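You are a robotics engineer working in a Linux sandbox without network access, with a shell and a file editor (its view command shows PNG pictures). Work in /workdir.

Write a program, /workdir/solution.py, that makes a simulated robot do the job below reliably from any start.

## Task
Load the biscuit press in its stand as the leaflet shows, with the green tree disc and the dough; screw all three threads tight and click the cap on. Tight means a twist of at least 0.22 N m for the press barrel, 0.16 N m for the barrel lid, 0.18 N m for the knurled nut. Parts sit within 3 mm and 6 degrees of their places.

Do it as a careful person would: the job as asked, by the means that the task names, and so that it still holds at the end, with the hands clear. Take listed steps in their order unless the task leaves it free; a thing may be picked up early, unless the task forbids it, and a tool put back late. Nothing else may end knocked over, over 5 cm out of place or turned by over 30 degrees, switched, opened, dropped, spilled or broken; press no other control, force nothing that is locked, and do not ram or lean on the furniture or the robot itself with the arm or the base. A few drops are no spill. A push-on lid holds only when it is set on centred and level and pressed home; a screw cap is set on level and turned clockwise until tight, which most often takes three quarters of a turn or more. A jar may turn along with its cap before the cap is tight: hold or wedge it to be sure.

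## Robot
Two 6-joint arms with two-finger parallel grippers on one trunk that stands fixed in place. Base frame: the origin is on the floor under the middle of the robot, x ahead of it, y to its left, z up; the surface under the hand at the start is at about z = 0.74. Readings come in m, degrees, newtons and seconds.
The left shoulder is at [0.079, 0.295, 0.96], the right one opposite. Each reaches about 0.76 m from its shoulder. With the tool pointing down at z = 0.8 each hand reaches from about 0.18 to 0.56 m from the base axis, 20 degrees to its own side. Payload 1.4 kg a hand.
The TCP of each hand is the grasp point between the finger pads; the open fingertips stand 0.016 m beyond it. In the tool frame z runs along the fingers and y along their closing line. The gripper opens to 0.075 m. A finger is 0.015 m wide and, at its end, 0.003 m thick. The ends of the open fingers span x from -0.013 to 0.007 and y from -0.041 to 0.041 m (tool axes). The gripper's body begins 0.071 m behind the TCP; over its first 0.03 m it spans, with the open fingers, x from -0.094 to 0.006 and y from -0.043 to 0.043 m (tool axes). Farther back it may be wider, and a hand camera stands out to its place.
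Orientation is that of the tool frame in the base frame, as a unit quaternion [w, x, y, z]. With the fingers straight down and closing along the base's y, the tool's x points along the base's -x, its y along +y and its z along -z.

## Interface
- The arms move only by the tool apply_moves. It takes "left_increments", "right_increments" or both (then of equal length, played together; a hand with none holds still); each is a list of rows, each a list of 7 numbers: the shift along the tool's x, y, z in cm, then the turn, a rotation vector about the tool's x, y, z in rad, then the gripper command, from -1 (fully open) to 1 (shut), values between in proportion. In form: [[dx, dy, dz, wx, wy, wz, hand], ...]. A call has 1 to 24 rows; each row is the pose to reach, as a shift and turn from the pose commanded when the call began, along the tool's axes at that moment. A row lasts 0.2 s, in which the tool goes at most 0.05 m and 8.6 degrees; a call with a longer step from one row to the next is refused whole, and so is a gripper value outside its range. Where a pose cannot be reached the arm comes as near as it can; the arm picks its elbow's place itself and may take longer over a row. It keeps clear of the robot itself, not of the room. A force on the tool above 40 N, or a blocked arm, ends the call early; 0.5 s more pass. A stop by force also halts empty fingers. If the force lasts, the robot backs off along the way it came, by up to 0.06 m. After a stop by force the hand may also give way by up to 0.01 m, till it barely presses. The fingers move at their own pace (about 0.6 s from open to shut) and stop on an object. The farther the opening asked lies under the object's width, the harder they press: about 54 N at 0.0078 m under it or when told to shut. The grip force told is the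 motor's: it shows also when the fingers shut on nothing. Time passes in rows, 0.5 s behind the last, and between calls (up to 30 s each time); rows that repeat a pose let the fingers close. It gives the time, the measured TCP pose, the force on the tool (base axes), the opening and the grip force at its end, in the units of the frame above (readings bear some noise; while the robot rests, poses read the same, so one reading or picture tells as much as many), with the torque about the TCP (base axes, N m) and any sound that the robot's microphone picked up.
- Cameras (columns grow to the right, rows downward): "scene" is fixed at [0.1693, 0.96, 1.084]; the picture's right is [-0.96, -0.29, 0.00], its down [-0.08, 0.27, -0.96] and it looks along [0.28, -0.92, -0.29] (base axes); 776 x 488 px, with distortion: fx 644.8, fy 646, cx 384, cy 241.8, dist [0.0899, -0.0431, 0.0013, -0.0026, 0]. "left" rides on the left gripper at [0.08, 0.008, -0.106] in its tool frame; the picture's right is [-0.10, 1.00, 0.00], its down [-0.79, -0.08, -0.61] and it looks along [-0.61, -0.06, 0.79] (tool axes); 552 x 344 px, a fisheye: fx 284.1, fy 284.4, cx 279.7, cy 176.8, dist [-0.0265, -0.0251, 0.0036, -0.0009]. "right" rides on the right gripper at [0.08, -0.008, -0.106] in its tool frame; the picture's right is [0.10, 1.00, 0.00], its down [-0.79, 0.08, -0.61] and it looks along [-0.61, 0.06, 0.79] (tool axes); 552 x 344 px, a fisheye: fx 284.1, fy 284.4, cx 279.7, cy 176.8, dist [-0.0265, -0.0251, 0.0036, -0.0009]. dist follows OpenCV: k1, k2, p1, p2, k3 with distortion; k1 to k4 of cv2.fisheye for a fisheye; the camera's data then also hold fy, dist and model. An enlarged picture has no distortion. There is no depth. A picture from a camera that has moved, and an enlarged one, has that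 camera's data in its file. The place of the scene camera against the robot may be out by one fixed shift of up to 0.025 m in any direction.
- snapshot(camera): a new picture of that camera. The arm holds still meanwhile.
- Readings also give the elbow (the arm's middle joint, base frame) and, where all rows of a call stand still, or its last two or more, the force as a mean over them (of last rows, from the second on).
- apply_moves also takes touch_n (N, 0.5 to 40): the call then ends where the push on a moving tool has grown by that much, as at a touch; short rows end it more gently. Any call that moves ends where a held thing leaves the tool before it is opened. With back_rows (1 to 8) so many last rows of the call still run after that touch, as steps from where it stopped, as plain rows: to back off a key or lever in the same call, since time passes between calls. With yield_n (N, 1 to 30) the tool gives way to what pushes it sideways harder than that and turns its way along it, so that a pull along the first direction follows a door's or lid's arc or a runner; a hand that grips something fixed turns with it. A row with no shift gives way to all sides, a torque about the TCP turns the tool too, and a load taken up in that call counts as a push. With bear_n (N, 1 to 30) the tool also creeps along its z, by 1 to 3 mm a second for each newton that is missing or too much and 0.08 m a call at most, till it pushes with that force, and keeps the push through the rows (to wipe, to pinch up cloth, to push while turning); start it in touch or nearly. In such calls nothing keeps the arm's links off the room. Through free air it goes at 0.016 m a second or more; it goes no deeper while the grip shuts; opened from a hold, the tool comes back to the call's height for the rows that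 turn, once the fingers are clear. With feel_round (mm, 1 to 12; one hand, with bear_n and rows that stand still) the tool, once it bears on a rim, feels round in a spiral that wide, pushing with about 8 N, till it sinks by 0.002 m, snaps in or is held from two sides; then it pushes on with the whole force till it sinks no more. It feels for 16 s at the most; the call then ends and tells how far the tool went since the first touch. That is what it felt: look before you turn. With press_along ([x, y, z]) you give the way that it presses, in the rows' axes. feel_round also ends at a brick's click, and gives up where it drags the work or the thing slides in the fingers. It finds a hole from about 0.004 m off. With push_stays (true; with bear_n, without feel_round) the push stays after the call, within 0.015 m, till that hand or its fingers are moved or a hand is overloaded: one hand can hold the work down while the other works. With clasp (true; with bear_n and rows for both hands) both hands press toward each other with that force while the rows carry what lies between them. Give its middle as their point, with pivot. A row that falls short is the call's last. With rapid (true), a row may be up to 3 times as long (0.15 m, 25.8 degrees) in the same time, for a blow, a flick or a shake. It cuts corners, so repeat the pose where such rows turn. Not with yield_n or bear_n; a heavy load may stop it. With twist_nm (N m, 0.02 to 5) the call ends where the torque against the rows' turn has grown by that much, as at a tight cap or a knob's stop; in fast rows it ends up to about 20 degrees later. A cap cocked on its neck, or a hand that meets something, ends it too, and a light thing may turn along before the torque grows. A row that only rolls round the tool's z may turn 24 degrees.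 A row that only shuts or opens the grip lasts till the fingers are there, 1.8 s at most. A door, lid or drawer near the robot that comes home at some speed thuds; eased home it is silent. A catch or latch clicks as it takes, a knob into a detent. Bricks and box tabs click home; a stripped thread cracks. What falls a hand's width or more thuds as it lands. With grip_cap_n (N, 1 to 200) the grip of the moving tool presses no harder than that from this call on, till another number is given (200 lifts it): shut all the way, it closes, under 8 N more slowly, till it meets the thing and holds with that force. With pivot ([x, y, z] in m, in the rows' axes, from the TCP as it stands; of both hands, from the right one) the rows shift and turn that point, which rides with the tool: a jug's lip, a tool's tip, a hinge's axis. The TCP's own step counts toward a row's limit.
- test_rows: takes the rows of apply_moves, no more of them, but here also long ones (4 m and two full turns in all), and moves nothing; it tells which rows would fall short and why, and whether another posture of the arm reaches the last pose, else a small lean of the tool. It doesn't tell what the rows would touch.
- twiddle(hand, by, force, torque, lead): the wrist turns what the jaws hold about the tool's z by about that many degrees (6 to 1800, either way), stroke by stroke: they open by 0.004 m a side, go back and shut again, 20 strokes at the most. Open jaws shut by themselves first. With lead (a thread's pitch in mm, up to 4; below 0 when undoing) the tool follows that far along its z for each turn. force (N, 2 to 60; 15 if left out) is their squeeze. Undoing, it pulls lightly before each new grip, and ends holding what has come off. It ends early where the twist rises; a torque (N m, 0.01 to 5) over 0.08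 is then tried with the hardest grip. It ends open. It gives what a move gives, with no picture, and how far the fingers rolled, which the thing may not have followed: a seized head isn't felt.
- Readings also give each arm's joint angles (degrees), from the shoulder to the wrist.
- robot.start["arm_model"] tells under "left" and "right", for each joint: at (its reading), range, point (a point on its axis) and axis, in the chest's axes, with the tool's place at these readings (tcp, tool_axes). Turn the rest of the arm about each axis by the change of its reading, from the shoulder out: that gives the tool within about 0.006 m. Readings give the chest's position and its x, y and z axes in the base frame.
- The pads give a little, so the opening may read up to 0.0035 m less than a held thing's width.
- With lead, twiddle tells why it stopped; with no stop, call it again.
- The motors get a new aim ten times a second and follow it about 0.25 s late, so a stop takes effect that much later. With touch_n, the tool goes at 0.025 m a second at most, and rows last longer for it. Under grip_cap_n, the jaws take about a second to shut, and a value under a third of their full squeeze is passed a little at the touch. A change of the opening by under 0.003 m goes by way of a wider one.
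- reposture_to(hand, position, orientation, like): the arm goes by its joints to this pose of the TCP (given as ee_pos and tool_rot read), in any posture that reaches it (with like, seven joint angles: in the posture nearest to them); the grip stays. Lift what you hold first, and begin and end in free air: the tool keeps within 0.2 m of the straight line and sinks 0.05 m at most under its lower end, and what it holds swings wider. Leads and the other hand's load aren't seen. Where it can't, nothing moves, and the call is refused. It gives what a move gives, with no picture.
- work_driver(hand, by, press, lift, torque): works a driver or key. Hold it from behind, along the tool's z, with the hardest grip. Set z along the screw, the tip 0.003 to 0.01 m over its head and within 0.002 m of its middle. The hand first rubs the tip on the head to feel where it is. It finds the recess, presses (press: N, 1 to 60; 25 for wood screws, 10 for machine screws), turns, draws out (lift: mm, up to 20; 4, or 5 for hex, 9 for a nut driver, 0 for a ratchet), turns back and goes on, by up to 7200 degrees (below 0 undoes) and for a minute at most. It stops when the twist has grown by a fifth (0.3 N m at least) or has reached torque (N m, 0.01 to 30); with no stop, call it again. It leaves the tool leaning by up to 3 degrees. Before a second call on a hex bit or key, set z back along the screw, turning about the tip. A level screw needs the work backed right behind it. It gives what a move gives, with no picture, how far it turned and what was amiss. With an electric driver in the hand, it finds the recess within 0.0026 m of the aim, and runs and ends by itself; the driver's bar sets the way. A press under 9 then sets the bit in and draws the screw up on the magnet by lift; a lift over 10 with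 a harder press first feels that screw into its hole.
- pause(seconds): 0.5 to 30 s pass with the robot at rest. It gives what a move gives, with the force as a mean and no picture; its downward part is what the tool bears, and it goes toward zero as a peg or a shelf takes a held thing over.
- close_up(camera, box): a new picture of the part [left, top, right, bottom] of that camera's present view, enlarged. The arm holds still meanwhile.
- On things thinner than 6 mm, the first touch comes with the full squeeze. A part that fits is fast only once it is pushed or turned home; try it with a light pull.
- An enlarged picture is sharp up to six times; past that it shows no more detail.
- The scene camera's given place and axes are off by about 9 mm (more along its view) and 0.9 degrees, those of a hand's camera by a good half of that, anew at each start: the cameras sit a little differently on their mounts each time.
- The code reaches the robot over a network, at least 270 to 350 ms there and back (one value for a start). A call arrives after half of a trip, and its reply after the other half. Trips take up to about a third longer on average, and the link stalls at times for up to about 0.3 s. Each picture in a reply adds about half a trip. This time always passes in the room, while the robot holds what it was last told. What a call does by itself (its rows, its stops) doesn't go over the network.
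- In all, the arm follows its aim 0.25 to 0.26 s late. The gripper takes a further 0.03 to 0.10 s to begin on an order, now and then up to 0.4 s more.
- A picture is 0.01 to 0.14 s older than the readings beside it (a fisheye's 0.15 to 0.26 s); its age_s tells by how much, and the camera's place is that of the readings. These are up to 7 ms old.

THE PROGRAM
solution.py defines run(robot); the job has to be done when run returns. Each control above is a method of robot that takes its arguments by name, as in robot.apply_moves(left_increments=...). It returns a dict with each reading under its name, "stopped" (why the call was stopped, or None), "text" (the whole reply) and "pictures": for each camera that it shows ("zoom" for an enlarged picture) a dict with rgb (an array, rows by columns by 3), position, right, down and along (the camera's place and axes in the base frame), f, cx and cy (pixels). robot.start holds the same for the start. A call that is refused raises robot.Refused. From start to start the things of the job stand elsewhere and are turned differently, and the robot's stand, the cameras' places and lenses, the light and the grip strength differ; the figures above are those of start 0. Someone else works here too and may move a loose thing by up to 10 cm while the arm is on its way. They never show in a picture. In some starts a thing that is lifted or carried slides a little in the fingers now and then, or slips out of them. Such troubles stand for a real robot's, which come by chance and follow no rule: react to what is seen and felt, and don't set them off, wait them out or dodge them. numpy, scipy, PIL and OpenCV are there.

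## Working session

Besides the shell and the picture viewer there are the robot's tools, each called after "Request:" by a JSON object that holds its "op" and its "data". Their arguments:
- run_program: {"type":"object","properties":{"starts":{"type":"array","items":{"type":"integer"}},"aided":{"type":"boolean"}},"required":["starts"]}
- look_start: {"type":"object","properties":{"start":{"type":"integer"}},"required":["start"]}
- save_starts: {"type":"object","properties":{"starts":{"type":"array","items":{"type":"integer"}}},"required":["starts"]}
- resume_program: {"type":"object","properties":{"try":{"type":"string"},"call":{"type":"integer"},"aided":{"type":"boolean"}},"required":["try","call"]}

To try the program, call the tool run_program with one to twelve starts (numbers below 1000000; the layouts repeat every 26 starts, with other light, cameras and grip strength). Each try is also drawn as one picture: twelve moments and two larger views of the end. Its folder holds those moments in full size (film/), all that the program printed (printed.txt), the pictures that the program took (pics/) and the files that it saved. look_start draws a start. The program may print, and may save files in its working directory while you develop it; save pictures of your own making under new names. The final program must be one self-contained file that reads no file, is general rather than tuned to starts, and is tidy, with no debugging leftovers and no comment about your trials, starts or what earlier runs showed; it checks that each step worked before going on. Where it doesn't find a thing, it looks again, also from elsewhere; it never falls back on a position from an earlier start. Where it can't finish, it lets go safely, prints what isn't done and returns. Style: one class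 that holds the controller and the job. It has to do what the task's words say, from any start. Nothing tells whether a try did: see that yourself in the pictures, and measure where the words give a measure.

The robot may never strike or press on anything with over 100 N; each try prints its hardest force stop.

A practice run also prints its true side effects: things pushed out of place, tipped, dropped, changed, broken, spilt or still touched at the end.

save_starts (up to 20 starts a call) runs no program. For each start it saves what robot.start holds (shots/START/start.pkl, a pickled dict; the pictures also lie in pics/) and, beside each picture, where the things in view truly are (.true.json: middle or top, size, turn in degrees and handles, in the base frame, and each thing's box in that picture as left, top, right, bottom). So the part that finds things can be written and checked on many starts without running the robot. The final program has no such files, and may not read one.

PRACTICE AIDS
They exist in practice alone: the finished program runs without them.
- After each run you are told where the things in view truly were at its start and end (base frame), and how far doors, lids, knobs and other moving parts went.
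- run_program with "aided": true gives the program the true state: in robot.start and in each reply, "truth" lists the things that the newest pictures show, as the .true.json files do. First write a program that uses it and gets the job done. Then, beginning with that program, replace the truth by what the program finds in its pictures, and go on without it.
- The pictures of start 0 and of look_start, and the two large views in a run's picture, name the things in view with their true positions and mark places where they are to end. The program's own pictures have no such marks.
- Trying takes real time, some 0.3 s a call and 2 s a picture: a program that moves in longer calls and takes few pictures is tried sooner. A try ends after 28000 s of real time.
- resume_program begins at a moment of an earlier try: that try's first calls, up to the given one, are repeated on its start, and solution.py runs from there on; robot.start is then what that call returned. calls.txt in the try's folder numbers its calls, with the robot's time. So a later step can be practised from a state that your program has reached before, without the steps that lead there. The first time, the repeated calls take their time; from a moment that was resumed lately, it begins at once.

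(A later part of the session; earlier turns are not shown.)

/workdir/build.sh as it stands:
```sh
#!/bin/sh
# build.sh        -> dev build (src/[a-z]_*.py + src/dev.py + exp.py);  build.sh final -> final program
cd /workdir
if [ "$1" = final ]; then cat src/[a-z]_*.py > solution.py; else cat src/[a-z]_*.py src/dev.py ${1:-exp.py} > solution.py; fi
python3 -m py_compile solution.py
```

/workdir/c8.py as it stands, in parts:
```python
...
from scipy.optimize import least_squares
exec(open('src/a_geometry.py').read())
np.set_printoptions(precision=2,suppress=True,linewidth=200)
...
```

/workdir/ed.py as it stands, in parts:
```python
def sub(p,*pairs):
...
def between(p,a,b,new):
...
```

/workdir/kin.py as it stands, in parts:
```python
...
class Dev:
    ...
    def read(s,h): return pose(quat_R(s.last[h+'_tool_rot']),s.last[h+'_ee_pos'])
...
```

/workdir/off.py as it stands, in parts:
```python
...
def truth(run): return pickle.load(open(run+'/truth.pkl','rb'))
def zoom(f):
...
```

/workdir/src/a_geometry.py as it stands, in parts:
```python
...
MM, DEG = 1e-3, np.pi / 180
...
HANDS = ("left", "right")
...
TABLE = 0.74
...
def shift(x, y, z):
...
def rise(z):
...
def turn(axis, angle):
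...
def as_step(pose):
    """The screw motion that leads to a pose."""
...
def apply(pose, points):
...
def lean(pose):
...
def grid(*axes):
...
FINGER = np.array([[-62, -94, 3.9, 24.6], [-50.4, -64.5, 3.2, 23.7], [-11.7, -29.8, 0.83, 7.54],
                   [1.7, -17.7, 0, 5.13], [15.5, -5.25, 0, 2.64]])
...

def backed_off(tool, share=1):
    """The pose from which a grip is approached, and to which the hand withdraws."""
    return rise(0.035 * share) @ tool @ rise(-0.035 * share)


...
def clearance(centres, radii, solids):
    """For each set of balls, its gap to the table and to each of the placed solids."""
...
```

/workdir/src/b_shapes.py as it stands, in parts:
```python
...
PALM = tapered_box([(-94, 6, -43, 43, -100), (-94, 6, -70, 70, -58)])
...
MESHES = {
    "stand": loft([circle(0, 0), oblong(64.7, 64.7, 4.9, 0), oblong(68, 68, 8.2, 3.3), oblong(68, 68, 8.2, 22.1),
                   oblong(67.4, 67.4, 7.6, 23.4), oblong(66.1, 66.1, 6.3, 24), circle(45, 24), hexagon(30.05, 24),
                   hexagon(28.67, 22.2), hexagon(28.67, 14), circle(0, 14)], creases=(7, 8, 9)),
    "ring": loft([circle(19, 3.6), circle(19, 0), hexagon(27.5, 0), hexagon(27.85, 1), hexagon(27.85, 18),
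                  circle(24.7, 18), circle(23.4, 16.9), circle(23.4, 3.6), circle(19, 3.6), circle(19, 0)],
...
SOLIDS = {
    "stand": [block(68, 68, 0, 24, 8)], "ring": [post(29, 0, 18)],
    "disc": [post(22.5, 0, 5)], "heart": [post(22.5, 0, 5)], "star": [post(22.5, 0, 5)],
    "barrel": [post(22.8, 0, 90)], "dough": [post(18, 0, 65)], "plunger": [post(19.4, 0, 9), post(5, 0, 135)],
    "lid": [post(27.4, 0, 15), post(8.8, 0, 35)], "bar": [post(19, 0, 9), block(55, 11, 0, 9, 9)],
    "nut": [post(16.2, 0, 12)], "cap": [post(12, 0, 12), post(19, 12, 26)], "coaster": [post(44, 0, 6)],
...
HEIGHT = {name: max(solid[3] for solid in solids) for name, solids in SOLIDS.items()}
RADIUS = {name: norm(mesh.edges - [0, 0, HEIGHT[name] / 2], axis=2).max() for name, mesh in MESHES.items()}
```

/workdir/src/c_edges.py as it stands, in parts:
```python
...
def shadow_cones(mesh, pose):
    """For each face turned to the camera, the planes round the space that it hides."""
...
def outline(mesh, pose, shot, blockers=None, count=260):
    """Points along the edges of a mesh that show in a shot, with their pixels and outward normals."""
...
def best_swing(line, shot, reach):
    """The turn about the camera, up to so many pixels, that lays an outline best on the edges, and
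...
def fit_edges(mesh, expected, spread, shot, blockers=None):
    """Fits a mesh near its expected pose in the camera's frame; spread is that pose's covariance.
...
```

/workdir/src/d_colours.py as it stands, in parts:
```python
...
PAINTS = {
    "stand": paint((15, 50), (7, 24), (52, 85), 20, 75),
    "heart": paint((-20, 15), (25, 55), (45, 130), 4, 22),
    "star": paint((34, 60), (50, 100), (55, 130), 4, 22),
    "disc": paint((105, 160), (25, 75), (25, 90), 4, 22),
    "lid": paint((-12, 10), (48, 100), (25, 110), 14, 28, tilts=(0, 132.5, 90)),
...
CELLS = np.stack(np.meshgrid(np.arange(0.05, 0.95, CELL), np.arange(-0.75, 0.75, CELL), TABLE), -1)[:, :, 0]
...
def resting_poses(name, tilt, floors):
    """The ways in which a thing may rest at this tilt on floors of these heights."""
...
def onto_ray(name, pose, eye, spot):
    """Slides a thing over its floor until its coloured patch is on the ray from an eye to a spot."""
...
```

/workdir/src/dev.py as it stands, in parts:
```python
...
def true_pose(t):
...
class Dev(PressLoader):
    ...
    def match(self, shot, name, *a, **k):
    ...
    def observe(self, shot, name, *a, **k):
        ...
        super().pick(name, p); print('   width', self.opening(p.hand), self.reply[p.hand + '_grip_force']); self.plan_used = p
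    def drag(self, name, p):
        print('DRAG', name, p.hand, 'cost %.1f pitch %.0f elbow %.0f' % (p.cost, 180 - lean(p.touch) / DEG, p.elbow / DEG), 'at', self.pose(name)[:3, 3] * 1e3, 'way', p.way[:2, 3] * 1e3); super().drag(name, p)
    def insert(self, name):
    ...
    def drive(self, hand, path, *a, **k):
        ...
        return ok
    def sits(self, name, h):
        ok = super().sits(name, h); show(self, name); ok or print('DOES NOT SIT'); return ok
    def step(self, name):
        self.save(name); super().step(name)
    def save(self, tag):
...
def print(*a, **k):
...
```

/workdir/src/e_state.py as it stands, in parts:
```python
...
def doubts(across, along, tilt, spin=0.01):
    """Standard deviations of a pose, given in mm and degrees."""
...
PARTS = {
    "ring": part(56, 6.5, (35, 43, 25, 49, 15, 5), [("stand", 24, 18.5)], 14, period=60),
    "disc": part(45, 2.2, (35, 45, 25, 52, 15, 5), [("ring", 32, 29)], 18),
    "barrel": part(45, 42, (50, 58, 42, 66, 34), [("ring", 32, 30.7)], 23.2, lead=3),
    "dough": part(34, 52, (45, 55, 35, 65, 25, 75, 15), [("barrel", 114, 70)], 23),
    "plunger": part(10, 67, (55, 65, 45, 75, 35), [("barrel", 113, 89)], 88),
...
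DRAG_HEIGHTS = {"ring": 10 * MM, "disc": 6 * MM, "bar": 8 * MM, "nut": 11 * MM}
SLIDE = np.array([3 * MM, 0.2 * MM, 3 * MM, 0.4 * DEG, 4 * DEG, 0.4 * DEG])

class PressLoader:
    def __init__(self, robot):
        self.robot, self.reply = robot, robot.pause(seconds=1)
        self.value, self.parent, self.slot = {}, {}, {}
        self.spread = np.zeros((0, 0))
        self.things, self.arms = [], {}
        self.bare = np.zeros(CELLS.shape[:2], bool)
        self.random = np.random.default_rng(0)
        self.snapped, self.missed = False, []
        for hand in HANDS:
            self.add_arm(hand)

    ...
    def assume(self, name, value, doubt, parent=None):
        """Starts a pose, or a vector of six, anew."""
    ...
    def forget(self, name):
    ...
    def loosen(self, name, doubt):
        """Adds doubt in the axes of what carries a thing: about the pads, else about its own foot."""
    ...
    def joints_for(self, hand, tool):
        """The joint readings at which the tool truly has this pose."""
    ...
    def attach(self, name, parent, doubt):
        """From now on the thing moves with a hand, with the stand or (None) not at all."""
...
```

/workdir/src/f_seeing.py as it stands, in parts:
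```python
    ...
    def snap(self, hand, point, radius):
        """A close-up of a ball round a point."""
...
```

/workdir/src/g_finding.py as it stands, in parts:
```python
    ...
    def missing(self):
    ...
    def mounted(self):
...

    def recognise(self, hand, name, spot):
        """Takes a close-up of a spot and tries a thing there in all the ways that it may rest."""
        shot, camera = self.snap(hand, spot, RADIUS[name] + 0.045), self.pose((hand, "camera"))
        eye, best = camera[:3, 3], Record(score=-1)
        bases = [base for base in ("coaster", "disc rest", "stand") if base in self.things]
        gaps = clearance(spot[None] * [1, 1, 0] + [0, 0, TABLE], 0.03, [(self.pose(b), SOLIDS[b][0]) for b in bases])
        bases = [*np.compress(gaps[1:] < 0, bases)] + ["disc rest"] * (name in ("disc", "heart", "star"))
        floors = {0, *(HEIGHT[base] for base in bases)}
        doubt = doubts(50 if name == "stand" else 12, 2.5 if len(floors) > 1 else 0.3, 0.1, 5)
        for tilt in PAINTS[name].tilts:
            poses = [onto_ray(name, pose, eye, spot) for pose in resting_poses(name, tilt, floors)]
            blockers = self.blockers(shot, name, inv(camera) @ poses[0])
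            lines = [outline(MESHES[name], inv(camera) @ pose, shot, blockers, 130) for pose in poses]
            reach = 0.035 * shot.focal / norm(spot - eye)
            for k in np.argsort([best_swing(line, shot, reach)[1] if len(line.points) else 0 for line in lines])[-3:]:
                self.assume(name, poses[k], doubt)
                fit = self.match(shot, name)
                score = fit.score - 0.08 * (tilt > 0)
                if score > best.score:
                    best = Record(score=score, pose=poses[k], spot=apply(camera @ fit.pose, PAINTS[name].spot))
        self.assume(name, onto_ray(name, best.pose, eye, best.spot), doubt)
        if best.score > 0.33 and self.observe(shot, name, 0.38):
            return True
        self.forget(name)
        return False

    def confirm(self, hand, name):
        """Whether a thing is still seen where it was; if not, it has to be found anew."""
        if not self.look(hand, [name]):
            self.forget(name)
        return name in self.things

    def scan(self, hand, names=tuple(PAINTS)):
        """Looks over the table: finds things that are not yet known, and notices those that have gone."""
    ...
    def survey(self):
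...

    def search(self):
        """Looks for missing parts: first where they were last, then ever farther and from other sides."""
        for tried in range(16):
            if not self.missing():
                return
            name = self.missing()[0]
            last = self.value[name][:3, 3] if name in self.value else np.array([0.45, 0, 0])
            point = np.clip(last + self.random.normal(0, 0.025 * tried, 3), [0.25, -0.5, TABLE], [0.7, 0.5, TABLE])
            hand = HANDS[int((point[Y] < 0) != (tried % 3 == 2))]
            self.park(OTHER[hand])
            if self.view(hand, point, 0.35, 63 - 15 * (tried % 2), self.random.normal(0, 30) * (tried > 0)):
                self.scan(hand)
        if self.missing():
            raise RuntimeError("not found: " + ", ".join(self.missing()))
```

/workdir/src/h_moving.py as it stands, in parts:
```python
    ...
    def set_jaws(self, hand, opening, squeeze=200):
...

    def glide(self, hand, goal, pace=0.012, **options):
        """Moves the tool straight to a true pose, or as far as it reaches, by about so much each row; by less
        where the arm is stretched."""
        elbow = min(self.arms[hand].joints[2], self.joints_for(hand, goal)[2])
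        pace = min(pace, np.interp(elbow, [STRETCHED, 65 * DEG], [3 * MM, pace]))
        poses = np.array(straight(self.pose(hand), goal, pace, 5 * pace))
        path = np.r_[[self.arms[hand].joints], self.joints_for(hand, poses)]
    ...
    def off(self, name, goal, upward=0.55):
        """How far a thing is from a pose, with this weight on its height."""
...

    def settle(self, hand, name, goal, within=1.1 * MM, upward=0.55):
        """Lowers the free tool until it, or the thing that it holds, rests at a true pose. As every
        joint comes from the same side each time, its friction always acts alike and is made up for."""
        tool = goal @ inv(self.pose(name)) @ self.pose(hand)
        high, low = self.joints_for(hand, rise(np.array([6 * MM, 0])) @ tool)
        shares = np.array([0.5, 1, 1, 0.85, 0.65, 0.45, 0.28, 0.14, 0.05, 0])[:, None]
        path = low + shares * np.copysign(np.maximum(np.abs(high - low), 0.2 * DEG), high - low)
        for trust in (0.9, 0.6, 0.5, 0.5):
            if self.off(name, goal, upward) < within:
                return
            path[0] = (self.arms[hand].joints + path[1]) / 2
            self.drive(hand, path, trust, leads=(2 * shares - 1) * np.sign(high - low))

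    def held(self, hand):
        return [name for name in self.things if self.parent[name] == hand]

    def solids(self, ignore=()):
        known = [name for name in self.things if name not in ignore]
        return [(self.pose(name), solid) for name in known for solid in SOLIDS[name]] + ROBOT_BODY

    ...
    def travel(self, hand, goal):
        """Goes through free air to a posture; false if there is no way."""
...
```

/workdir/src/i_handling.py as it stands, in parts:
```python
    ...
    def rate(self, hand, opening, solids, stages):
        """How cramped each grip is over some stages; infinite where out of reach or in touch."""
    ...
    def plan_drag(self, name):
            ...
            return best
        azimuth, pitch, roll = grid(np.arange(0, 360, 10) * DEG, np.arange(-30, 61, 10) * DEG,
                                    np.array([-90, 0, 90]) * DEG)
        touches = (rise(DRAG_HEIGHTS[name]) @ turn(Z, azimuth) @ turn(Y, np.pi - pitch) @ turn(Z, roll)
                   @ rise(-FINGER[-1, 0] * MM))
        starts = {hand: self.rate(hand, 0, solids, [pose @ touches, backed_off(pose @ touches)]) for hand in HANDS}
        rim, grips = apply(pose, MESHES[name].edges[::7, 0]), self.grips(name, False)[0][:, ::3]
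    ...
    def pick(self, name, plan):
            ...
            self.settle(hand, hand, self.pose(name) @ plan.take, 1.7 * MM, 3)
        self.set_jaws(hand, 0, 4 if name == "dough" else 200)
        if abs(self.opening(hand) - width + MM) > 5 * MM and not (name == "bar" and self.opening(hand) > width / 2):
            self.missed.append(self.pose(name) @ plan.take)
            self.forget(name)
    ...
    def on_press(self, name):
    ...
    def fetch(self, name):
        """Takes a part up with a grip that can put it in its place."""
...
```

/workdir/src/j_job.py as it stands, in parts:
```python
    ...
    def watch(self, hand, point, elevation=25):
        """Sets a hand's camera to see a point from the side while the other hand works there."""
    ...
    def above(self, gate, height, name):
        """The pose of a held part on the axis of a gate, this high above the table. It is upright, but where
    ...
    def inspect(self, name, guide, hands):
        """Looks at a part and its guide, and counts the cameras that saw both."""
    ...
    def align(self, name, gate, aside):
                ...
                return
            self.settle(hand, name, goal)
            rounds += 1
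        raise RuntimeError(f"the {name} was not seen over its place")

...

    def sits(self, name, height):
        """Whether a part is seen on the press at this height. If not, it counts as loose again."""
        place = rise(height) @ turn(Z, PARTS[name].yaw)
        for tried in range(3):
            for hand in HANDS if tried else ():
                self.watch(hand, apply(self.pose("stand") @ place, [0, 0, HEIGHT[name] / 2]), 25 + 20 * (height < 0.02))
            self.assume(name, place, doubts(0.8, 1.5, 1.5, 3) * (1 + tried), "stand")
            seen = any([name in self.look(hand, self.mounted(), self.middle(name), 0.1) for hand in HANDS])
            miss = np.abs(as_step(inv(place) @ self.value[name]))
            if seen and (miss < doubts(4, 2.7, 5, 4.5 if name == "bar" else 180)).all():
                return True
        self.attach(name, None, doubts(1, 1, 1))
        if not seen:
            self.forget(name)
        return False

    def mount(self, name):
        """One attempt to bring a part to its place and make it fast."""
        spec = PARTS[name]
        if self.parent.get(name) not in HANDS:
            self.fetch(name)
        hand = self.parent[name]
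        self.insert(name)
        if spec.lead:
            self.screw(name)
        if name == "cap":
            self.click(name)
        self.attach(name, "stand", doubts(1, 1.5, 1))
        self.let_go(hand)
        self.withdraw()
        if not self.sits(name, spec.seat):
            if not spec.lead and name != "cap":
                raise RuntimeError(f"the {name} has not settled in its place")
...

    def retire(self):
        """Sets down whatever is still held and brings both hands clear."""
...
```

View /workdir/v/a.png

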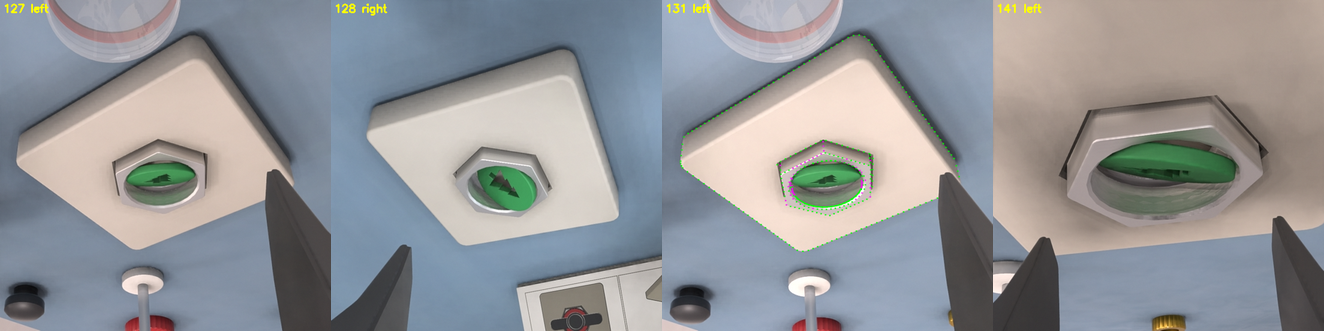

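```bash
cd /workdir && cat > c57.py <<'E'
import glob,pickle,sys
from off import *
name='disc'
H=[rise(.018)]+[turn(Z,y*DEG)@shift(o*MM,0,h*MM)@turn(Y,-t*DEG) for o,h,t in((4,23.5,20),(9,27,18),(19,32,0)) for y in range(0,360,40)]
def go(run,ns):
    shots=[zoom('runs/%s/d/%04d.pkl'%(run,n)) for n in ns];S=[];t0=time.time()
    for z in shots:
        eye=inv(z.camera)
        cones=np.concatenate([shadow_cones(m,eye@z.poses[h]) for h in HANDS for m in (PALM,z.fingers[h])]+[shadow_cones(MESHES[n],eye@z.poses[n]) for n in('stand','ring')],1)
        fs=[fit_edges(MESHES[name],eye@z.poses['stand']@h,np.diag((doubts(2,1.5,5) if k else doubts(.8,1,1.5))**2),z,cones) for k,h in enumerate(H)]
        S.append([f.score-f.surprise/300 for f in fs])
    S=np.array(S);T=true_pose(z.truth[name]);print(run,ns,'true tilt %.0f'%(lean(T)/DEG),'seat',S[:,0],'%.1fs'%(time.time()-t0),*[(int(k),S[:,k]) for k in np.argsort(-S.sum(0))[:3]])
for run in sorted(glob.glob('runs/04[4-7]_*')):
    L=open(run+'/log.txt').read().split('\n');k=0
    for i,l in enumerate(L):
        if l.startswith('>> disc') and k<2: k+=1;go(run[5:],[int(x.split()[0][1:-1]) for x in L[i-2:i]])
E
export OMP_NUM_THREADS=1 OPENBLAS_NUM_THREADS=1; python3 c57.py 2>&1 | sed 's/array//g'
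```

```text
044_start103 [156, 157] true tilt 26 seat [0.07 0.32] 5.4s (7, ([0.75, 0.63])) (8, ([0.66, 0.37])) (16, ([0.36, 0.45]))
044_start103 [195, 196] true tilt 93 seat [0.21 0.13] 5.4s (12, ([0.34, 0.26])) (1, ([0.27, 0.31])) (13, ([0.27, 0.31]))
044_start116 [125, 126] true tilt 0 seat [0.71 0.67] 5.1s (0, ([0.71, 0.67])) (6, ([0.28, 0.39])) (7, ([0.34, 0.31]))
044_start128 [141, 142] true tilt 0 seat [0.83 0.58] 4.9s (0, ([0.83, 0.58])) (15, ([0.34, 0.44])) (9, ([0.38, 0.3 ]))
045_start154 [140, 141] true tilt 0 seat [0.77 0.78] 5.1s (0, ([0.77, 0.78])) (8, ([0.4 , 0.32])) (6, ([0.31, 0.36]))
046_start129 [128, 129] true tilt 0 seat [0.57 0.55] 5.4s (0, ([0.57, 0.55])) (6, ([0.34, 0.39])) (7, ([0.32, 0.36]))
046_start87 [141, 142] true tilt 0 seat [0.61 0.81] 5.3s (0, ([0.61, 0.81])) (7, ([0.3 , 0.39])) (8, ([0.37, 0.32]))
046_start93 [156, 157] true tilt 0 seat [0.62 0.58] 5.7s (0, ([0.62, 0.58])) (9, ([0.4 , 0.29])) (2, ([0.29, 0.39]))
047_start156 [142, 143] true tilt 0 seat [0.79 0.58] 5.5s (0, ([0.79, 0.58])) (7, ([0.41, 0.31])) (1, ([0.41, 0.3 ]))
047_start159 [141, 142] true tilt 0 seat [0.63 0.82] 5.5s (0, ([0.63, 0.82])) (3, ([0.37, 0.34])) (5, ([0.28, 0.42]))
047_start161 [161, 162] true tilt 0 seat [0.38 0.79] 5.2s (0, ([0.38, 0.79])) (4, ([0.36, 0.36])) (13, ([0.31, 0.37]))
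047_start162 [118, 119] true tilt 0 seat [0.73 0.56] 5.2s (0, ([0.73, 0.56])) (3, ([0.47, 0.32])) (7, ([0.31, 0.42]))
047_start163 [127, 128] true tilt 0 seat [0.78 0.82] 5.5s (0, ([0.78, 0.82])) (6, ([0.35, 0.39])) (14, ([0.41, 0.29]))
047_start164 [115, 116] true tilt 0 seat [0.83 0.81] 5.2s (0, ([0.83, 0.81])) (4, ([0.54, 0.29])) (7, ([0.35, 0.48]))
047_start166 [127, 128] true tilt 0 seat [0.91 0.82] 5.4s (0, ([0.91, 0.82])) (9, ([0.5 , 0.35])) (4, ([0.33, 0.43]))
047_start167 [157, 158] true tilt 0 seat [0.76 0.62] 5.5s (0, ([0.76, 0.62])) (2, ([0.47, 0.39])) (14, ([0.22, 0.61]))
047_start168 [131, 132] true tilt 27 seat [0.37 0.14] 6.2s (2, ([0.49, 0.62])) (3, ([0.43, 0.62])) (12, ([0.38, 0.4 ]))
047_start168 [158, 159] true tilt 27 seat [0.33 0.12] 6.1s (3, ([0.42, 0.57])) (12, ([0.39, 0.38])) (2, ([0.4 , 0.33]))
```

```bash
cd /workdir && cat > /tmp/e.py <<'E'
from ed import *
sub('src/e_state.py',
('''SLIDE = np.array(''','''# A disc that falls off the middle jams aslant in the ring, or stays on top of it.
DISC_MISHAPS = [turn(Z, yaw * DEG) @ shift(aside * MM, 0, height * MM) @ turn(Y, -tilt * DEG)
                for aside, height, tilt in ((3.5, 23.5, 23), (9, 27, 18), (19, 32, 0)) for yaw in range(0, 360, 30)]
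SLIDE = np.array('''))
sub('src/a_geometry.py',
('''def backed_off(''','''def touch_poses():
    """Poses of the tool that have its shut fingertips at the origin."""
    azimuth, pitch, roll = np.radians(grid(range(0, 360, 10), range(-30, 61, 10), (-90, 0, 90)))
    return turn(Z, azimuth) @ turn(Y, np.pi - pitch) @ turn(Z, roll) @ rise(-FINGER[-1, 0] * MM)


def backed_off('''))
sub('src/i_handling.py',
('''        azimuth, pitch, roll = grid(np.arange(0, 360, 10) * DEG, np.arange(-30, 61, 10) * DEG,
                                    np.array([-90, 0, 90]) * DEG)
        touches = (rise(DRAG_HEIGHTS[name]) @ turn(Z, azimuth) @ turn(Y, np.pi - pitch) @ turn(Z, roll)
                   @ rise(-FINGER[-1, 0] * MM))
''','''        touches = rise(DRAG_HEIGHTS[name]) @ touch_poses()
'''),
('''    def drag(self''','''    def plan_unjam(self):
        """A plan to slide the disc, which stands aslant in the ring, up onto the rim where it can be gripped."""
        pose, solids = self.pose("disc"), self.solids(["disc", "ring"])
        uphill = -pose[:3, Z] * [1, 1, 0] / np.sin(lean(pose))
        tools = shift(*apply(pose, [0, 0, 7 * MM]) + 4 * MM * uphill) @ touch_poses()
        way = shift(*apply(self.pose("ring"), [0, 0, HEIGHT["ring"]]) + 0.022 * uphill - pose[:3, 3])
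        costs = {hand: self.rate(hand, 0, solids, [rise(5 * MM) @ tools, backed_off(tools), way @ tools])
                 - 2 * lean(tools) for hand in HANDS}
        hand = min(HANDS, key=lambda side: costs[side].min())
        return Record(hand=hand, touch=inv(pose) @ tools[costs[hand].argmin()], way=way)

    def drag(self'''))
between('src/g_finding.py','    def recognise(','    def confirm(','''    def recognise(self, hand, name, spot):
        """Takes a close-up of a spot and tries a thing there in all the ways that it may rest."""
        shot, camera = self.snap(hand, spot, RADIUS[name] + 0.045), self.pose((hand, "camera"))
        eye, best, last = camera[:3, 3], Record(score=-1), self.value.get(name)
        bases = [base for base in ("coaster", "disc rest", "stand") if base in self.things]
        gaps = clearance(spot[None] * [1, 1, 0] + [0, 0, TABLE], 0.03, [(self.pose(b), SOLIDS[b][0]) for b in bases])
        bases = [*np.compress(gaps[1:] < 0, bases)] + ["disc rest"] * (name in ("disc", "heart", "star"))
        floors = {0, *(HEIGHT[base] for base in bases)}
        level = doubts(50 if name == "stand" else 12, 2.5 if bases else 0.3, 0.1, 5)
        # A part that has been handled may have come to lean on something.
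        options = [level] + [doubts(12, 8, 12, 8)] * (name in self.handled)
        for tilt in PAINTS[name].tilts:
            poses = [onto_ray(name, pose, eye, spot) for pose in resting_poses(name, tilt, floors)]
            blockers = self.blockers(shot, name, inv(camera) @ poses[0])
            lines = [outline(MESHES[name], inv(camera) @ pose, shot, blockers, 130) for pose in poses]
            reach = 0.035 * shot.focal / norm(spot - eye)
            votes = [best_swing(line, shot, reach)[1] if len(line.points) else 0 for line in lines]
            for k, doubt in product(np.argsort(votes)[-3:], options):
                self.assume(name, poses[k], doubt)
                fit = self.match(shot, name)
                shown = len(fit.line.points) / (len(outline(MESHES[name], fit.pose, shot).points) + 1)
                score = fit.score * min(1, shown / 0.8) - 0.08 * (tilt > 0) - 0.1 * (doubt is not level)
                if score > best.score:
                    best = Record(score=score, pose=poses[k] if doubt is level else camera @ fit.pose, doubt=doubt,
                                  spot=apply(camera @ fit.pose, PAINTS[name].spot))
        self.assume(name, onto_ray(name, best.pose, eye, best.spot), best.doubt)
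        if best.score > 0.33 and self.observe(shot, name, 0.38):
            return True
        self.forget(name)
        self.value[name] = self.value[name] if last is None else last
        return False

''')
between('src/g_finding.py','    def search(','            hand = HANDS[int((point','''    def search(self):
        """Looks for missing parts: first near where they were last, then all over the table."""
        for tried in range(18):
            if not self.missing():
                return
            name = self.missing()[0]
            point = self.random.choice(CELLS[self.bare])
            if name in self.value and tried in (0, 1, 2, 4, 8):
                point = self.value[name][:3, 3] + self.random.normal(0, 0.02 * tried, 3)
            point = np.clip(point, [0.25, -0.5, TABLE], [0.7, 0.5, TABLE])
''')
sub('src/e_state.py',('''        self.snapped, self.missed = False, []
''','''        self.snapped, self.missed, self.handled = False, [], set()
'''))
sub('src/i_handling.py',('''        self.set_jaws(hand, 0, 4 if name == "dough" else 200)
''','''        self.set_jaws(hand, 0, 4 if name == "dough" else 200)
        self.handled.add(name)
'''))
between('src/h_moving.py','    def glide(','        elbow = min(','''    def glide(self, hand, goal, pace=0.012, **options):
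        """Moves the tool straight to a true pose, or as far as it reaches, by about so much each row.
        A stretched arm goes more slowly."""
''')
between('src/h_moving.py','    def settle(','    def held(','''    def settle(self, hand, name, goal, within=1.1 * MM, upward=0.55):
        """Lowers the free tool until it, or the thing that it holds, rests at a true pose; false if something
        holds it up. As every joint comes from the same side each time, its friction acts alike and is made up for."""
        arm, tool, heights = self.arms[hand], goal @ inv(self.pose(name)) @ self.pose(hand), []
        high, low = self.joints_for(hand, rise(np.array([6 * MM, 0])) @ tool)
        shares, trusts = np.array([0.5, 1, 1, 0.85, 0.65, 0.45, 0.28, 0.14, 0.05, 0])[:, None], (0.9, 0.6, 0.5, 0.5)
        path = low + shares * np.copysign(np.maximum(np.abs(high - low), 0.2 * DEG), high - low)
        for trust in trusts:
            if self.off(name, goal, upward) < within:
                return True
            path[0] = (arm.joints + path[1]) / 2
            self.drive(hand, path, trust, leads=(2 * shares - 1) * np.sign(high - low))
            heights.append((self.pose(name) - goal)[Z, 3])
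        if min(heights) < 1.5 * MM:
            return True
        arm.command = rise(-np.dot(trusts, heights)) @ arm.command
        return False

''')
sub('src/j_job.py',('''            self.settle(hand, name, goal)
            rounds += 1
''','''            if not self.settle(hand, name, goal):
                self.glide(hand, rise(8 * MM) @ self.pose(hand), 4 * MM)
                self.loosen(name, 2 * SLIDE)
                continue
            rounds += 1
'''))
between('src/j_job.py','    def sits(','    def mount(','''    def sits(self, name, height):
        """Whether a part is seen on the press at this height. If not, it counts as loose again."""
        place = rise(height) @ turn(Z, PARTS[name].yaw)
        middle = apply(self.pose("stand") @ place, [0, 0, HEIGHT[name] / 2])
        for tried in range(3):
            for hand in HANDS if tried else ():
                self.watch(hand, middle, 25 + 20 * (height < 0.02))
            doubt = doubts(0.8, 1.5, 1.5, 3) * (1 + tried)
            self.assume(name, place, doubt, "stand")
            shots = [self.snap(hand, middle, 0.1) for hand in HANDS]
            for shot, other in product(shots, self.mounted()[:-1]):
                self.observe(shot, other)
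            if name == "disc":
                self.assume_best(name, [place, *DISC_MISHAPS], doubt, shots)
            seen = any([self.observe(shot, name) for shot in shots])
            miss = np.abs(as_step(inv(place) @ self.value[name]))
            if seen and (miss < doubts(4, 2.7, 5, 4.5 if name == "bar" else 180)).all():
                return True
        self.attach(name, None, doubts(1, 1, 1))
        if not seen:
            self.forget(name)
        return False

    def assume_best(self, name, places, doubt, shots):
        """Puts a part at that one of some places on the stand which best fits the shots."""
        scores = []
        for place in places:
            self.assume(name, place, doubts(1.5, 1, 3), "stand")
            scores.append(sum(self.match(shot, name).score for shot in shots))
        self.assume(name, places[np.argmax(scores)], doubt, "stand")

''')
between('src/j_job.py','    def step(','    def retire(','''    def take_stock(self, name):
        """Finds how a part lies that was lost over the press, and frees it if it has jammed; true if it fell
        into its place and needs no more work."""
        spec = PARTS[name]
        for _ in range(3):
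            if name not in self.handled or not self.on_press(name):
                break
            if name not in self.things and self.sits(name, spec.gates[-1].end if spec.lead else spec.seat):
                if not spec.lead and name != "cap":
                    return True
                self.attach(name, None, doubts(1, 1, 1))
            if name != "disc" or name not in self.things or lean(self.pose(name)) < 8 * DEG:
                break
            self.drag(name, self.plan_unjam())
        return False

    def step(self, name):
        """Mounts a part, starting over from wherever it is after a mishap."""
        self.missed = []
        for _ in range(7):
            try:
                if not self.take_stock(name):
                    self.mount(name)
                return
            except (RuntimeError, ValueError, self.robot.Refused) as trouble:
                if name in self.mounted():
                    raise
                print(f"Trying again: {trouble}.")
                self.retire()
        raise RuntimeError(f"the {name} could not be put in its place")

''')
sub('src/dev.py',("""'cost %.1f pitch %.0f elbow %.0f' % (p.cost, 180 - lean(p.touch) / DEG, p.elbow / DEG)""","""'cost %.1f pitch %.0f elbow %.0f' % (getattr(p, 'cost', 0), 180 - lean(self.pose(name) @ p.touch) / DEG, getattr(p, 'elbow', 0) / DEG)"""))
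E
PYTHONPATH=. python3 /tmp/e.py
cat > e6.py <<'E'


def told(d, name):
    d.robot.snapshot(camera='left'); d.robot.snapshot(camera='right'); t = d.robot.truth
    return '%s true %s tilt %s' % (name, ((np.array(t[name]['centre']) - [*t['stand']['centre'][:2], .74]) * 1e3).round(), t[name]['tilt'])
def experiment(d):
    rng = np.random.default_rng(int(d.reply['left_ee_pos'][0] * 1e5)); d.survey(); d.step('ring'); name = 'disc'; d.save(name); gate = PARTS[name].gates[0]
    for k in range(7):
        try:
            if d.take_stock(name): print('XX SEATED', told(d, name)); break
            if k: print('XX STOCK', told(d, name), 'est', name in d.things, ((d.pose(name) - d.pose('stand'))[:3, 3] * 1e3).round(), round(lean(d.pose(name)) / DEG))
            d.fetch(name); hand = d.parent[name]
            d.go(hand, d.above(gate, gate.mouth + 0.025, name) @ inv(d.value[name])); d.inspect(name, 'ring', [hand])
            a, r, h = rng.uniform(0, 6.3), rng.uniform(4.5, 13), rng.uniform(3, 18)
            d.settle(hand, name, shift(r * MM * np.cos(a), r * MM * np.sin(a), 0) @ d.above(gate, gate.mouth + h * MM, name))
            d.forget(name); d.set_jaws(hand, 0.06); d.robot.pause(seconds=1); print('XX DROP r %.0f h %.0f' % (r, h), told(d, name)); d.retire()
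        except RuntimeError as e: print('XX', e, told(d, name)); d.retire()
    d.retire()
E
./build.sh e6.py
```

```text
(no output)
```

```bash
cd /workdir && sed -i 's/^def experiment(d):/def disc_drops(d):/' e6.py && cat >> e6.py <<'E'
def drops(d):
    rng = np.random.default_rng(int(d.reply['left_ee_pos'][0] * 1e5)); d.survey()
    for name in rng.permutation(['ring', 'barrel', 'plunger', 'lid', 'cap', 'nut', 'dough', 'bar']).tolist() + rng.permutation(['ring', 'barrel', 'plunger', 'lid', 'cap']).tolist():
        gate = PARTS[name].gates[0]; d.save(name); d.missed = []
        try:
            d.fetch(name); hand = d.parent[name]
            goal = d.joints_for(hand, d.above(gate, gate.mouth + 0.025, name) @ inv(d.value[name])); f = rng.uniform(0.1, 0.9)
            d.travel(hand, d.arms[hand].joints * (1 - f) + goal * f); z = d.height(name)
            d.forget(name); d.set_jaws(hand, 0.075); d.robot.pause(seconds=2); print('XX DROP h %.0f' % (z * 1e3), told(d, name)); d.retire()
        except RuntimeError as e: print('XX first', e, told(d, name)); d.retire()
        for k in range(3):
            try: d.fetch(name); print('XX GOT', told(d, name)); d.retire(); break
            except RuntimeError as e: print('XX', e, told(d, name)); d.retire()
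            if d.missing() and k: return
def experiment(d):
    (disc_drops if int(os.getcwd().split('start')[-1]) % 2 else drops)(d)
E
./build.sh e6.py
```

```text
(no output)
```

Request:
{"op": "run_program", "data": {"starts": [169,170,173,172,175,174,177,176], "aided": true}}

```text
start 169: the program ran to its end; ended at 2148 s after 845 calls; force stops 0; side effects: none; picture: runs/048_start169/film.png
truly, at the start (base frame, m): filling stand middle [0.426, 0.029, 0.752], turned -6.0 degrees; disc ring middle [0.584, 0.007, 0.749], turned -159.0 degrees; tree disc middle [0.475, 0.257, 0.76], turned -99.0 degrees; chilled dough roll middle [0.276, 0.268, 0.772], turned -7.0 degrees; press plunger middle [0.648, -0.122, 0.807], turned -86.0 degrees; finger bar middle [0.454, -0.299, 0.744], turned 175.0 degrees; press barrel middle [0.577, 0.272, 0.785], turned 103.0 degrees; barrel lid middle [0.314, 0.187, 0.757], turned -139.0 degrees; knurled nut middle [0.398, -0.177, 0.746], turned -139.0 degrees; push cap middle [0.622, -0.207, 0.753], turned -147.0 degrees; heart disc middle [0.462, 0.18, 0.76], turned -99.0 degrees; disc rest middle [0.475, 0.257, 0.749], turned -99.0 degrees; star disc middle [0.487, 0.333, 0.76], turned -99.0 degrees; dough coaster middle [0.35, 0.425, 0.743], turned -90.0 degrees
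truly, at the end (base frame, m): filling stand middle [0.426, 0.029, 0.752], turned -6.0 degrees; disc ring middle [0.426, 0.029, 0.763], turned 174.0 degrees; tree disc middle [0.424, 0.031, 0.764], turned -155.0 degrees; chilled dough roll middle [0.276, 0.268, 0.772], turned -7.0 degrees; press plunger middle [0.648, -0.122, 0.807], turned -86.0 degrees; finger bar middle [0.454, -0.299, 0.744], turned 175.0 degrees; press barrel middle [0.577, 0.272, 0.785], turned 103.0 degrees; barrel lid middle [0.314, 0.187, 0.757], turned -139.0 degrees; knurled nut middle [0.398, -0.177, 0.746], turned -139.0 degrees; push cap middle [0.622, -0.207, 0.753], turned -147.0 degrees; star disc middle [0.487, 0.333, 0.76], turned -99.0 degrees; disc rest middle [0.475, 0.256, 0.749], turned -99.0 degrees; heart disc middle [0.462, 0.18, 0.76], turned -99.0 degrees
calls 845 pics 202 real 1826 in calls 1098

start 170: the program ran to its end; ended at 879 s after 428 calls; force stops 0; side effects: none; picture: runs/048_start170/film.png
truly, at the start (base frame, m): filling stand middle [0.423, 0.158, 0.752], turned 80.0 degrees; disc ring middle [0.503, 0.326, 0.749], turned 36.0 degrees; tree disc middle [0.72, 0.36, 0.76], turned -93.0 degrees; chilled dough roll middle [0.362, 0.535, 0.772], turned -143.0 degrees; press plunger middle [0.453, -0.046, 0.807], turned -81.0 degrees; finger bar middle [0.486, -0.232, 0.744], turned -175.0 degrees; press barrel middle [0.653, 0.169, 0.785], turned -143.0 degrees; barrel lid middle [0.554, 0.19, 0.757], turned -159.0 degrees; knurled nut middle [0.368, -0.099, 0.746], turned 75.0 degrees; push cap middle [0.546, -0.037, 0.753], turned 178.0 degrees; dough coaster middle [0.45, 0.475, 0.743], turned -90.0 degrees
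truly, at the end (base frame, m): filling stand middle [0.423, 0.158, 0.752], turned 80.0 degrees; disc ring middle [0.408, 0.33, 0.749], turned 47.0 degrees; tree disc middle [0.72, 0.36, 0.76], turned -93.0 degrees; chilled dough roll middle [0.572, 0.414, 0.772], turned -167.0 degrees; press plunger middle [0.453, -0.046, 0.807], turned -81.0 degrees; finger bar middle [0.472, -0.077, 0.749], turned -165.0 degrees; press barrel middle [0.48, 0.618, 0.785], turned -132.0 degrees; barrel lid middle [0.502, 0.067, 0.758], turned -46.0 degrees; knurled nut middle [0.373, -0.158, 0.746], turned 47.0 degrees; push cap middle [0.548, -0.124, 0.753], turned -112.0 degrees; dough coaster middle [0.45, 0.475, 0.743], turned -90.0 degrees
calls 428 pics 104 real 805 in calls 498

start 173: the program ran to its end; ended at 2145 s after 804 calls; force stops 0; side effects: none; picture: runs/048_start173/film.png
truly, at the start (base frame, m): filling stand middle [0.524, -0.142, 0.752], turned -75.0 degrees; disc ring middle [0.435, 0.003, 0.749], turned 133.0 degrees; tree disc middle [0.559, 0.178, 0.76], turned -82.0 degrees; chilled dough roll middle [0.326, 0.335, 0.772], turned -170.0 degrees; press plunger middle [0.394, -0.343, 0.807], turned 22.0 degrees; finger bar middle [0.544, -0.396, 0.744], turned 90.0 degrees; press barrel middle [0.362, -0.162, 0.785], turned 72.0 degrees; barrel lid middle [0.35, -0.424, 0.757], turned 17.0 degrees; knurled nut middle [0.637, -0.288, 0.746], turned 108.0 degrees; push cap middle [0.734, -0.331, 0.753], turned 140.0 degrees; dough coaster middle [0.4, 0.275, 0.743], turned -90.0 degrees; star disc middle [0.549, 0.256, 0.76], turned -82.0 degrees; disc rest middle [0.559, 0.178, 0.749], turned -82.0 degrees
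truly, at the end (base frame, m): filling stand middle [0.524, -0.142, 0.752], turned -75.0 degrees; disc ring middle [0.525, -0.142, 0.763], turned 165.0 degrees; tree disc middle [0.527, -0.141, 0.764], turned -103.0 degrees; chilled dough roll middle [0.326, 0.335, 0.772], turned -170.0 degrees; press plunger middle [0.394, -0.343, 0.807], turned 22.0 degrees; finger bar middle [0.544, -0.396, 0.744], turned 90.0 degrees; press barrel middle [0.362, -0.162, 0.785], turned 72.0 degrees; barrel lid middle [0.35, -0.424, 0.757], turned 17.0 degrees; knurled nut middle [0.637, -0.288, 0.746], turned 108.0 degrees; push cap middle [0.734, -0.331, 0.753], turned 140.0 degrees; dough coaster middle [0.4, 0.275, 0.743], turned -90.0 degrees; star disc middle [0.549, 0.256, 0.76], turned -82.0 degrees
calls 804 pics 174 real 1721 in calls 1071

start 172: the program ran to its end; ended at 672 s after 329 calls; force stops 0; side effects: none; picture: runs/048_start172/film.png
truly, at the start (base frame, m): filling stand middle [0.4, 0.029, 0.752], turned 47.0 degrees; disc ring middle [0.277, 0.241, 0.749], turned -178.0 degrees; tree disc middle [0.508, 0.319, 0.76], turned -90.0 degrees; chilled dough roll middle [0.387, 0.514, 0.772], turned -31.0 degrees; press plunger middle [0.596, 0.135, 0.807], turned 140.0 degrees; finger bar middle [0.603, 0.057, 0.744], turned 173.0 degrees; press barrel middle [0.399, 0.221, 0.785], turned -138.0 degrees; barrel lid middle [0.358, -0.134, 0.757], turned 65.0 degrees; knurled nut middle [0.472, -0.269, 0.746], turned 114.0 degrees; push cap middle [0.562, -0.273, 0.753], turned 79.0 degrees; heart disc middle [0.508, 0.241, 0.76], turned -90.0 degrees; disc rest middle [0.508, 0.319, 0.749], turned -90.0 degrees; dough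 coaster middle [0.35, 0.425, 0.743], turned -90.0 degrees; star disc middle [0.508, 0.397, 0.76], turned -90.0 degrees
truly, at the end (base frame, m): filling stand middle [0.4, 0.029, 0.752], turned 47.0 degrees; disc ring middle [0.291, 0.143, 0.749], turned -125.0 degrees; tree disc middle [0.508, 0.319, 0.76], turned -90.0 degrees; chilled dough roll middle [0.387, 0.514, 0.772], turned -31.0 degrees; press plunger middle [0.602, 0.122, 0.807], turned 142.0 degrees; finger bar middle [0.634, 0.076, 0.744], turned 159.0 degrees; press barrel middle [0.34, 0.107, 0.763], turned 137.0 degrees; barrel lid middle [0.482, -0.12, 0.757], turned 74.0 degrees; knurled nut middle [0.561, -0.18, 0.746], turned 130.0 degrees; push cap middle [0.562, -0.273, 0.753], turned 79.0 degrees; dough coaster middle [0.35, 0.425, 0.743], turned -90.0 degrees; star disc middle [0.508, 0.397, 0.76], turned -90.0 degrees; disc rest middle [0.508, 0.319, 0.749], turned -90.0 degrees; heart disc middle [0.508, 0.241, 0.76], turned -90.0 degrees
calls 329 pics 79 real 667 in calls 393

start 175: the program ran to its end; ended at 329 s after 155 calls; force stops 0; side effects: none; picture: runs/048_start175/film.png
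truly, at the start (base frame, m): filling stand middle [0.388, 0.042, 0.752], turned 102.0 degrees; disc ring middle [0.392, 0.225, 0.749], turned 47.0 degrees; tree disc middle [0.574, 0.248, 0.76], turned -83.0 degrees; chilled dough roll middle [0.439, 0.451, 0.758], turned -30.0 degrees; press plunger middle [0.302, -0.157, 0.807], turned -160.0 degrees; finger bar middle [0.407, -0.279, 0.744], turned -131.0 degrees; press barrel middle [0.301, 0.201, 0.785], turned -64.0 degrees; barrel lid middle [0.593, -0.01, 0.757], turned -164.0 degrees; knurled nut middle [0.315, -0.25, 0.746], turned 163.0 degrees; push cap middle [0.468, -0.145, 0.753], turned -154.0 degrees; dough coaster middle [0.392, 0.371, 0.743], turned -75.0 degrees; heart disc middle [0.583, 0.17, 0.76], turned -83.0 degrees; disc rest middle [0.574, 0.248, 0.749], turned -83.0 degrees; star disc middle [0.565, 0.325, 0.76], turned -83.0 degrees
truly, at the end (base frame, m): filling stand middle [0.388, 0.042, 0.752], turned 102.0 degrees; disc ring middle [0.388, 0.042, 0.763], turned 42.0 degrees; tree disc middle [0.388, 0.043, 0.76], turned -86.0 degrees; chilled dough roll middle [0.439, 0.451, 0.758], turned -30.0 degrees; press plunger middle [0.302, -0.157, 0.807], turned -160.0 degrees; finger bar middle [0.407, -0.279, 0.744], turned -131.0 degrees; press barrel middle [0.301, 0.201, 0.785], turned -64.0 degrees; barrel lid middle [0.593, -0.01, 0.757], turned -164.0 degrees; knurled nut middle [0.315, -0.25, 0.746], turned 163.0 degrees; push cap middle [0.468, -0.145, 0.753], turned -154.0 degrees; dough coaster middle [0.392, 0.371, 0.743], turned -75.0 degrees; star disc middle [0.565, 0.325, 0.76], turned -83.0 degrees; disc rest middle [0.574, 0.248, 0.749], turned -83.0 degrees
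calls 155 pics 56 real 369 in calls 223

start 174: the program ran to its end; ended at 1470 s after 639 calls; force stops 0; side effects: none; picture: runs/048_start174/film.png
truly, at the start (base frame, m): filling stand middle [0.362, 0.1, 0.752], turned -176.0 degrees; disc ring middle [0.444, -0.086, 0.749], turned 61.0 degrees; tree disc middle [0.591, 0.113, 0.76], turned -95.0 degrees; chilled dough roll middle [0.313, 0.284, 0.772], turned 35.0 degrees; press plunger middle [0.474, 0.006, 0.807], turned 97.0 degrees; finger bar middle [0.376, -0.477, 0.744], turned -150.0 degrees; press barrel middle [0.491, 0.191, 0.785], turned -27.0 degrees; barrel lid middle [0.639, -0.303, 0.757], turned 89.0 degrees; knurled nut middle [0.511, -0.303, 0.746], turned -47.0 degrees; push cap middle [0.649, -0.1, 0.753], turned -5.0 degrees; dough coaster middle [0.4, 0.275, 0.743], turned -90.0 degrees; star disc middle [0.597, 0.191, 0.76], turned -95.0 degrees; disc rest middle [0.591, 0.113, 0.749], turned -95.0 degrees; heart disc middle [0.584, 0.036, 0.76], turned -95.0 degrees
truly, at the end (base frame, m): filling stand middle [0.362, 0.1, 0.752], turned -176.0 degrees; disc ring middle [0.403, -0.029, 0.749], turned 108.0 degrees; tree disc middle [0.591, 0.113, 0.76], turned -95.0 degrees; chilled dough roll middle [0.359, 0.424, 0.772], turned 14.0 degrees; press plunger middle [0.296, -0.047, 0.753], turned -30.0 degrees; finger bar middle [0.493, -0.554, 0.744], turned 173.0 degrees; press barrel middle [0.338, -0.091, 0.785], turned -80.0 degrees; barrel lid middle [0.573, 0.307, 0.757], turned 137.0 degrees; knurled nut middle [0.315, -0.562, 0.746], turned -154.0 degrees; push cap middle [0.267, -0.244, 0.753], turned 129.0 degrees; dough coaster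 middle [0.4, 0.275, 0.743], turned -90.0 degrees
calls 639 pics 172 real 1388 in calls 812

start 177: the program ran to its end; ended at 2052 s after 776 calls; force stops 0; side effects: none; picture: runs/048_start177/film.png
truly, at the start (base frame, m): filling stand middle [0.6, -0.064, 0.752], turned -97.0 degrees; disc ring middle [0.343, 0.071, 0.749], turned 178.0 degrees; tree disc middle [0.501, 0.171, 0.76], turned -94.0 degrees; chilled dough roll middle [0.656, 0.157, 0.772], turned 101.0 degrees; press plunger middle [0.323, -0.109, 0.807], turned 69.0 degrees; finger bar middle [0.518, -0.356, 0.744], turned 7.0 degrees; press barrel middle [0.362, 0.372, 0.785], turned 113.0 degrees; barrel lid middle [0.472, -0.009, 0.757], turned 4.0 degrees; knurled nut middle [0.352, -0.448, 0.746], turned 9.0 degrees; push cap middle [0.626, -0.343, 0.753], turned 124.0 degrees; heart disc middle [0.495, 0.093, 0.76], turned -94.0 degrees; dough coaster middle [0.4, 0.275, 0.743], turned -90.0 degrees; disc rest middle [0.501, 0.171, 0.749], turned -94.0 degrees; star disc middle [0.506, 0.249, 0.76], turned -94.0 degrees
truly, at the end (base frame, m): filling stand middle [0.6, -0.064, 0.752], turned -97.0 degrees; disc ring middle [0.599, -0.064, 0.763], turned 143.0 degrees; tree disc middle [0.599, -0.063, 0.76], turned -132.0 degrees; chilled dough roll middle [0.656, 0.157, 0.772], turned 101.0 degrees; press plunger middle [0.323, -0.109, 0.807], turned 69.0 degrees; finger bar middle [0.518, -0.356, 0.744], turned 7.0 degrees; press barrel middle [0.362, 0.372, 0.785], turned 113.0 degrees; barrel lid middle [0.472, -0.009, 0.757], turned 4.0 degrees; knurled nut middle [0.352, -0.448, 0.746], turned 9.0 degrees; push cap middle [0.626, -0.343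, 0.753], turned 124.0 degrees; dough coaster middle [0.4, 0.275, 0.743], turned -90.0 degrees; star disc middle [0.506, 0.249, 0.76], turned -94.0 degrees; disc rest middle [0.501, 0.171, 0.749], turned -94.0 degrees; heart disc middle [0.495, 0.093, 0.76], turned -94.0 degrees
calls 776 pics 180 real 1692 in calls 1050

start 176: the program ran to its end; ended at 696 s after 303 calls; force stops 0; side effects: none; picture: runs/048_start176/film.png
truly, at the start (base frame, m): filling stand middle [0.459, -0.099, 0.752], turned -176.0 degrees; disc ring middle [0.364, 0.044, 0.749], turned -66.0 degrees; tree disc middle [0.57, 0.16, 0.76], turned -90.0 degrees; chilled dough roll middle [0.493, 0.33, 0.772], turned 112.0 degrees; press plunger middle [0.314, -0.141, 0.807], turned -30.0 degrees; finger bar middle [0.377, -0.459, 0.744], turned -55.0 degrees; press barrel middle [0.476, 0.047, 0.785], turned -158.0 degrees; barrel lid middle [0.428, -0.266, 0.757], turned 145.0 degrees; knurled nut middle [0.319, -0.253, 0.746], turned 78.0 degrees; push cap middle [0.407, -0.341, 0.753], turned 175.0 degrees; dough coaster middle [0.4, 0.275, 0.743], turned -90.0 degrees; star disc middle [0.57, 0.238, 0.76], turned -90.0 degrees; biscuit press leaflet middle [0.727, -0.168, 0.873], turned -88.0 degrees; heart disc middle [0.57, 0.082, 0.76], turned -90.0 degrees; disc rest middle [0.57, 0.16, 0.749], turned -90.0 degrees
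truly, at the end (base frame, m): filling stand middle [0.459, -0.099, 0.752], turned -176.0 degrees; disc ring middle [0.364, 0.044, 0.749], turned -66.0 degrees; tree disc middle [0.57, 0.16, 0.76], turned -90.0 degrees; chilled dough roll middle [0.493, 0.33, 0.772], turned 112.0 degrees; press plunger middle [0.314, -0.141, 0.807], turned -30.0 degrees; finger bar middle [0.541, -0.375, 0.744], turned 39.0 degrees; press barrel middle [0.343, 0.049, 0.79], turned -160.0 degrees; barrel lid middle [0.428, -0.266, 0.757], turned 145.0 degrees; knurled nut middle [0.496, -0.461, 0.746], turned 65.0 degrees; push cap middle [0.407, -0.341, 0.753], turned 175.0 degrees; dough coaster middle [0.4, 0.275, 0.743], turned -90.0 degrees; star disc middle [0.57, 0.238, 0.76], turned -90.0 degrees
calls 303 pics 93 real 729 in calls 408
```

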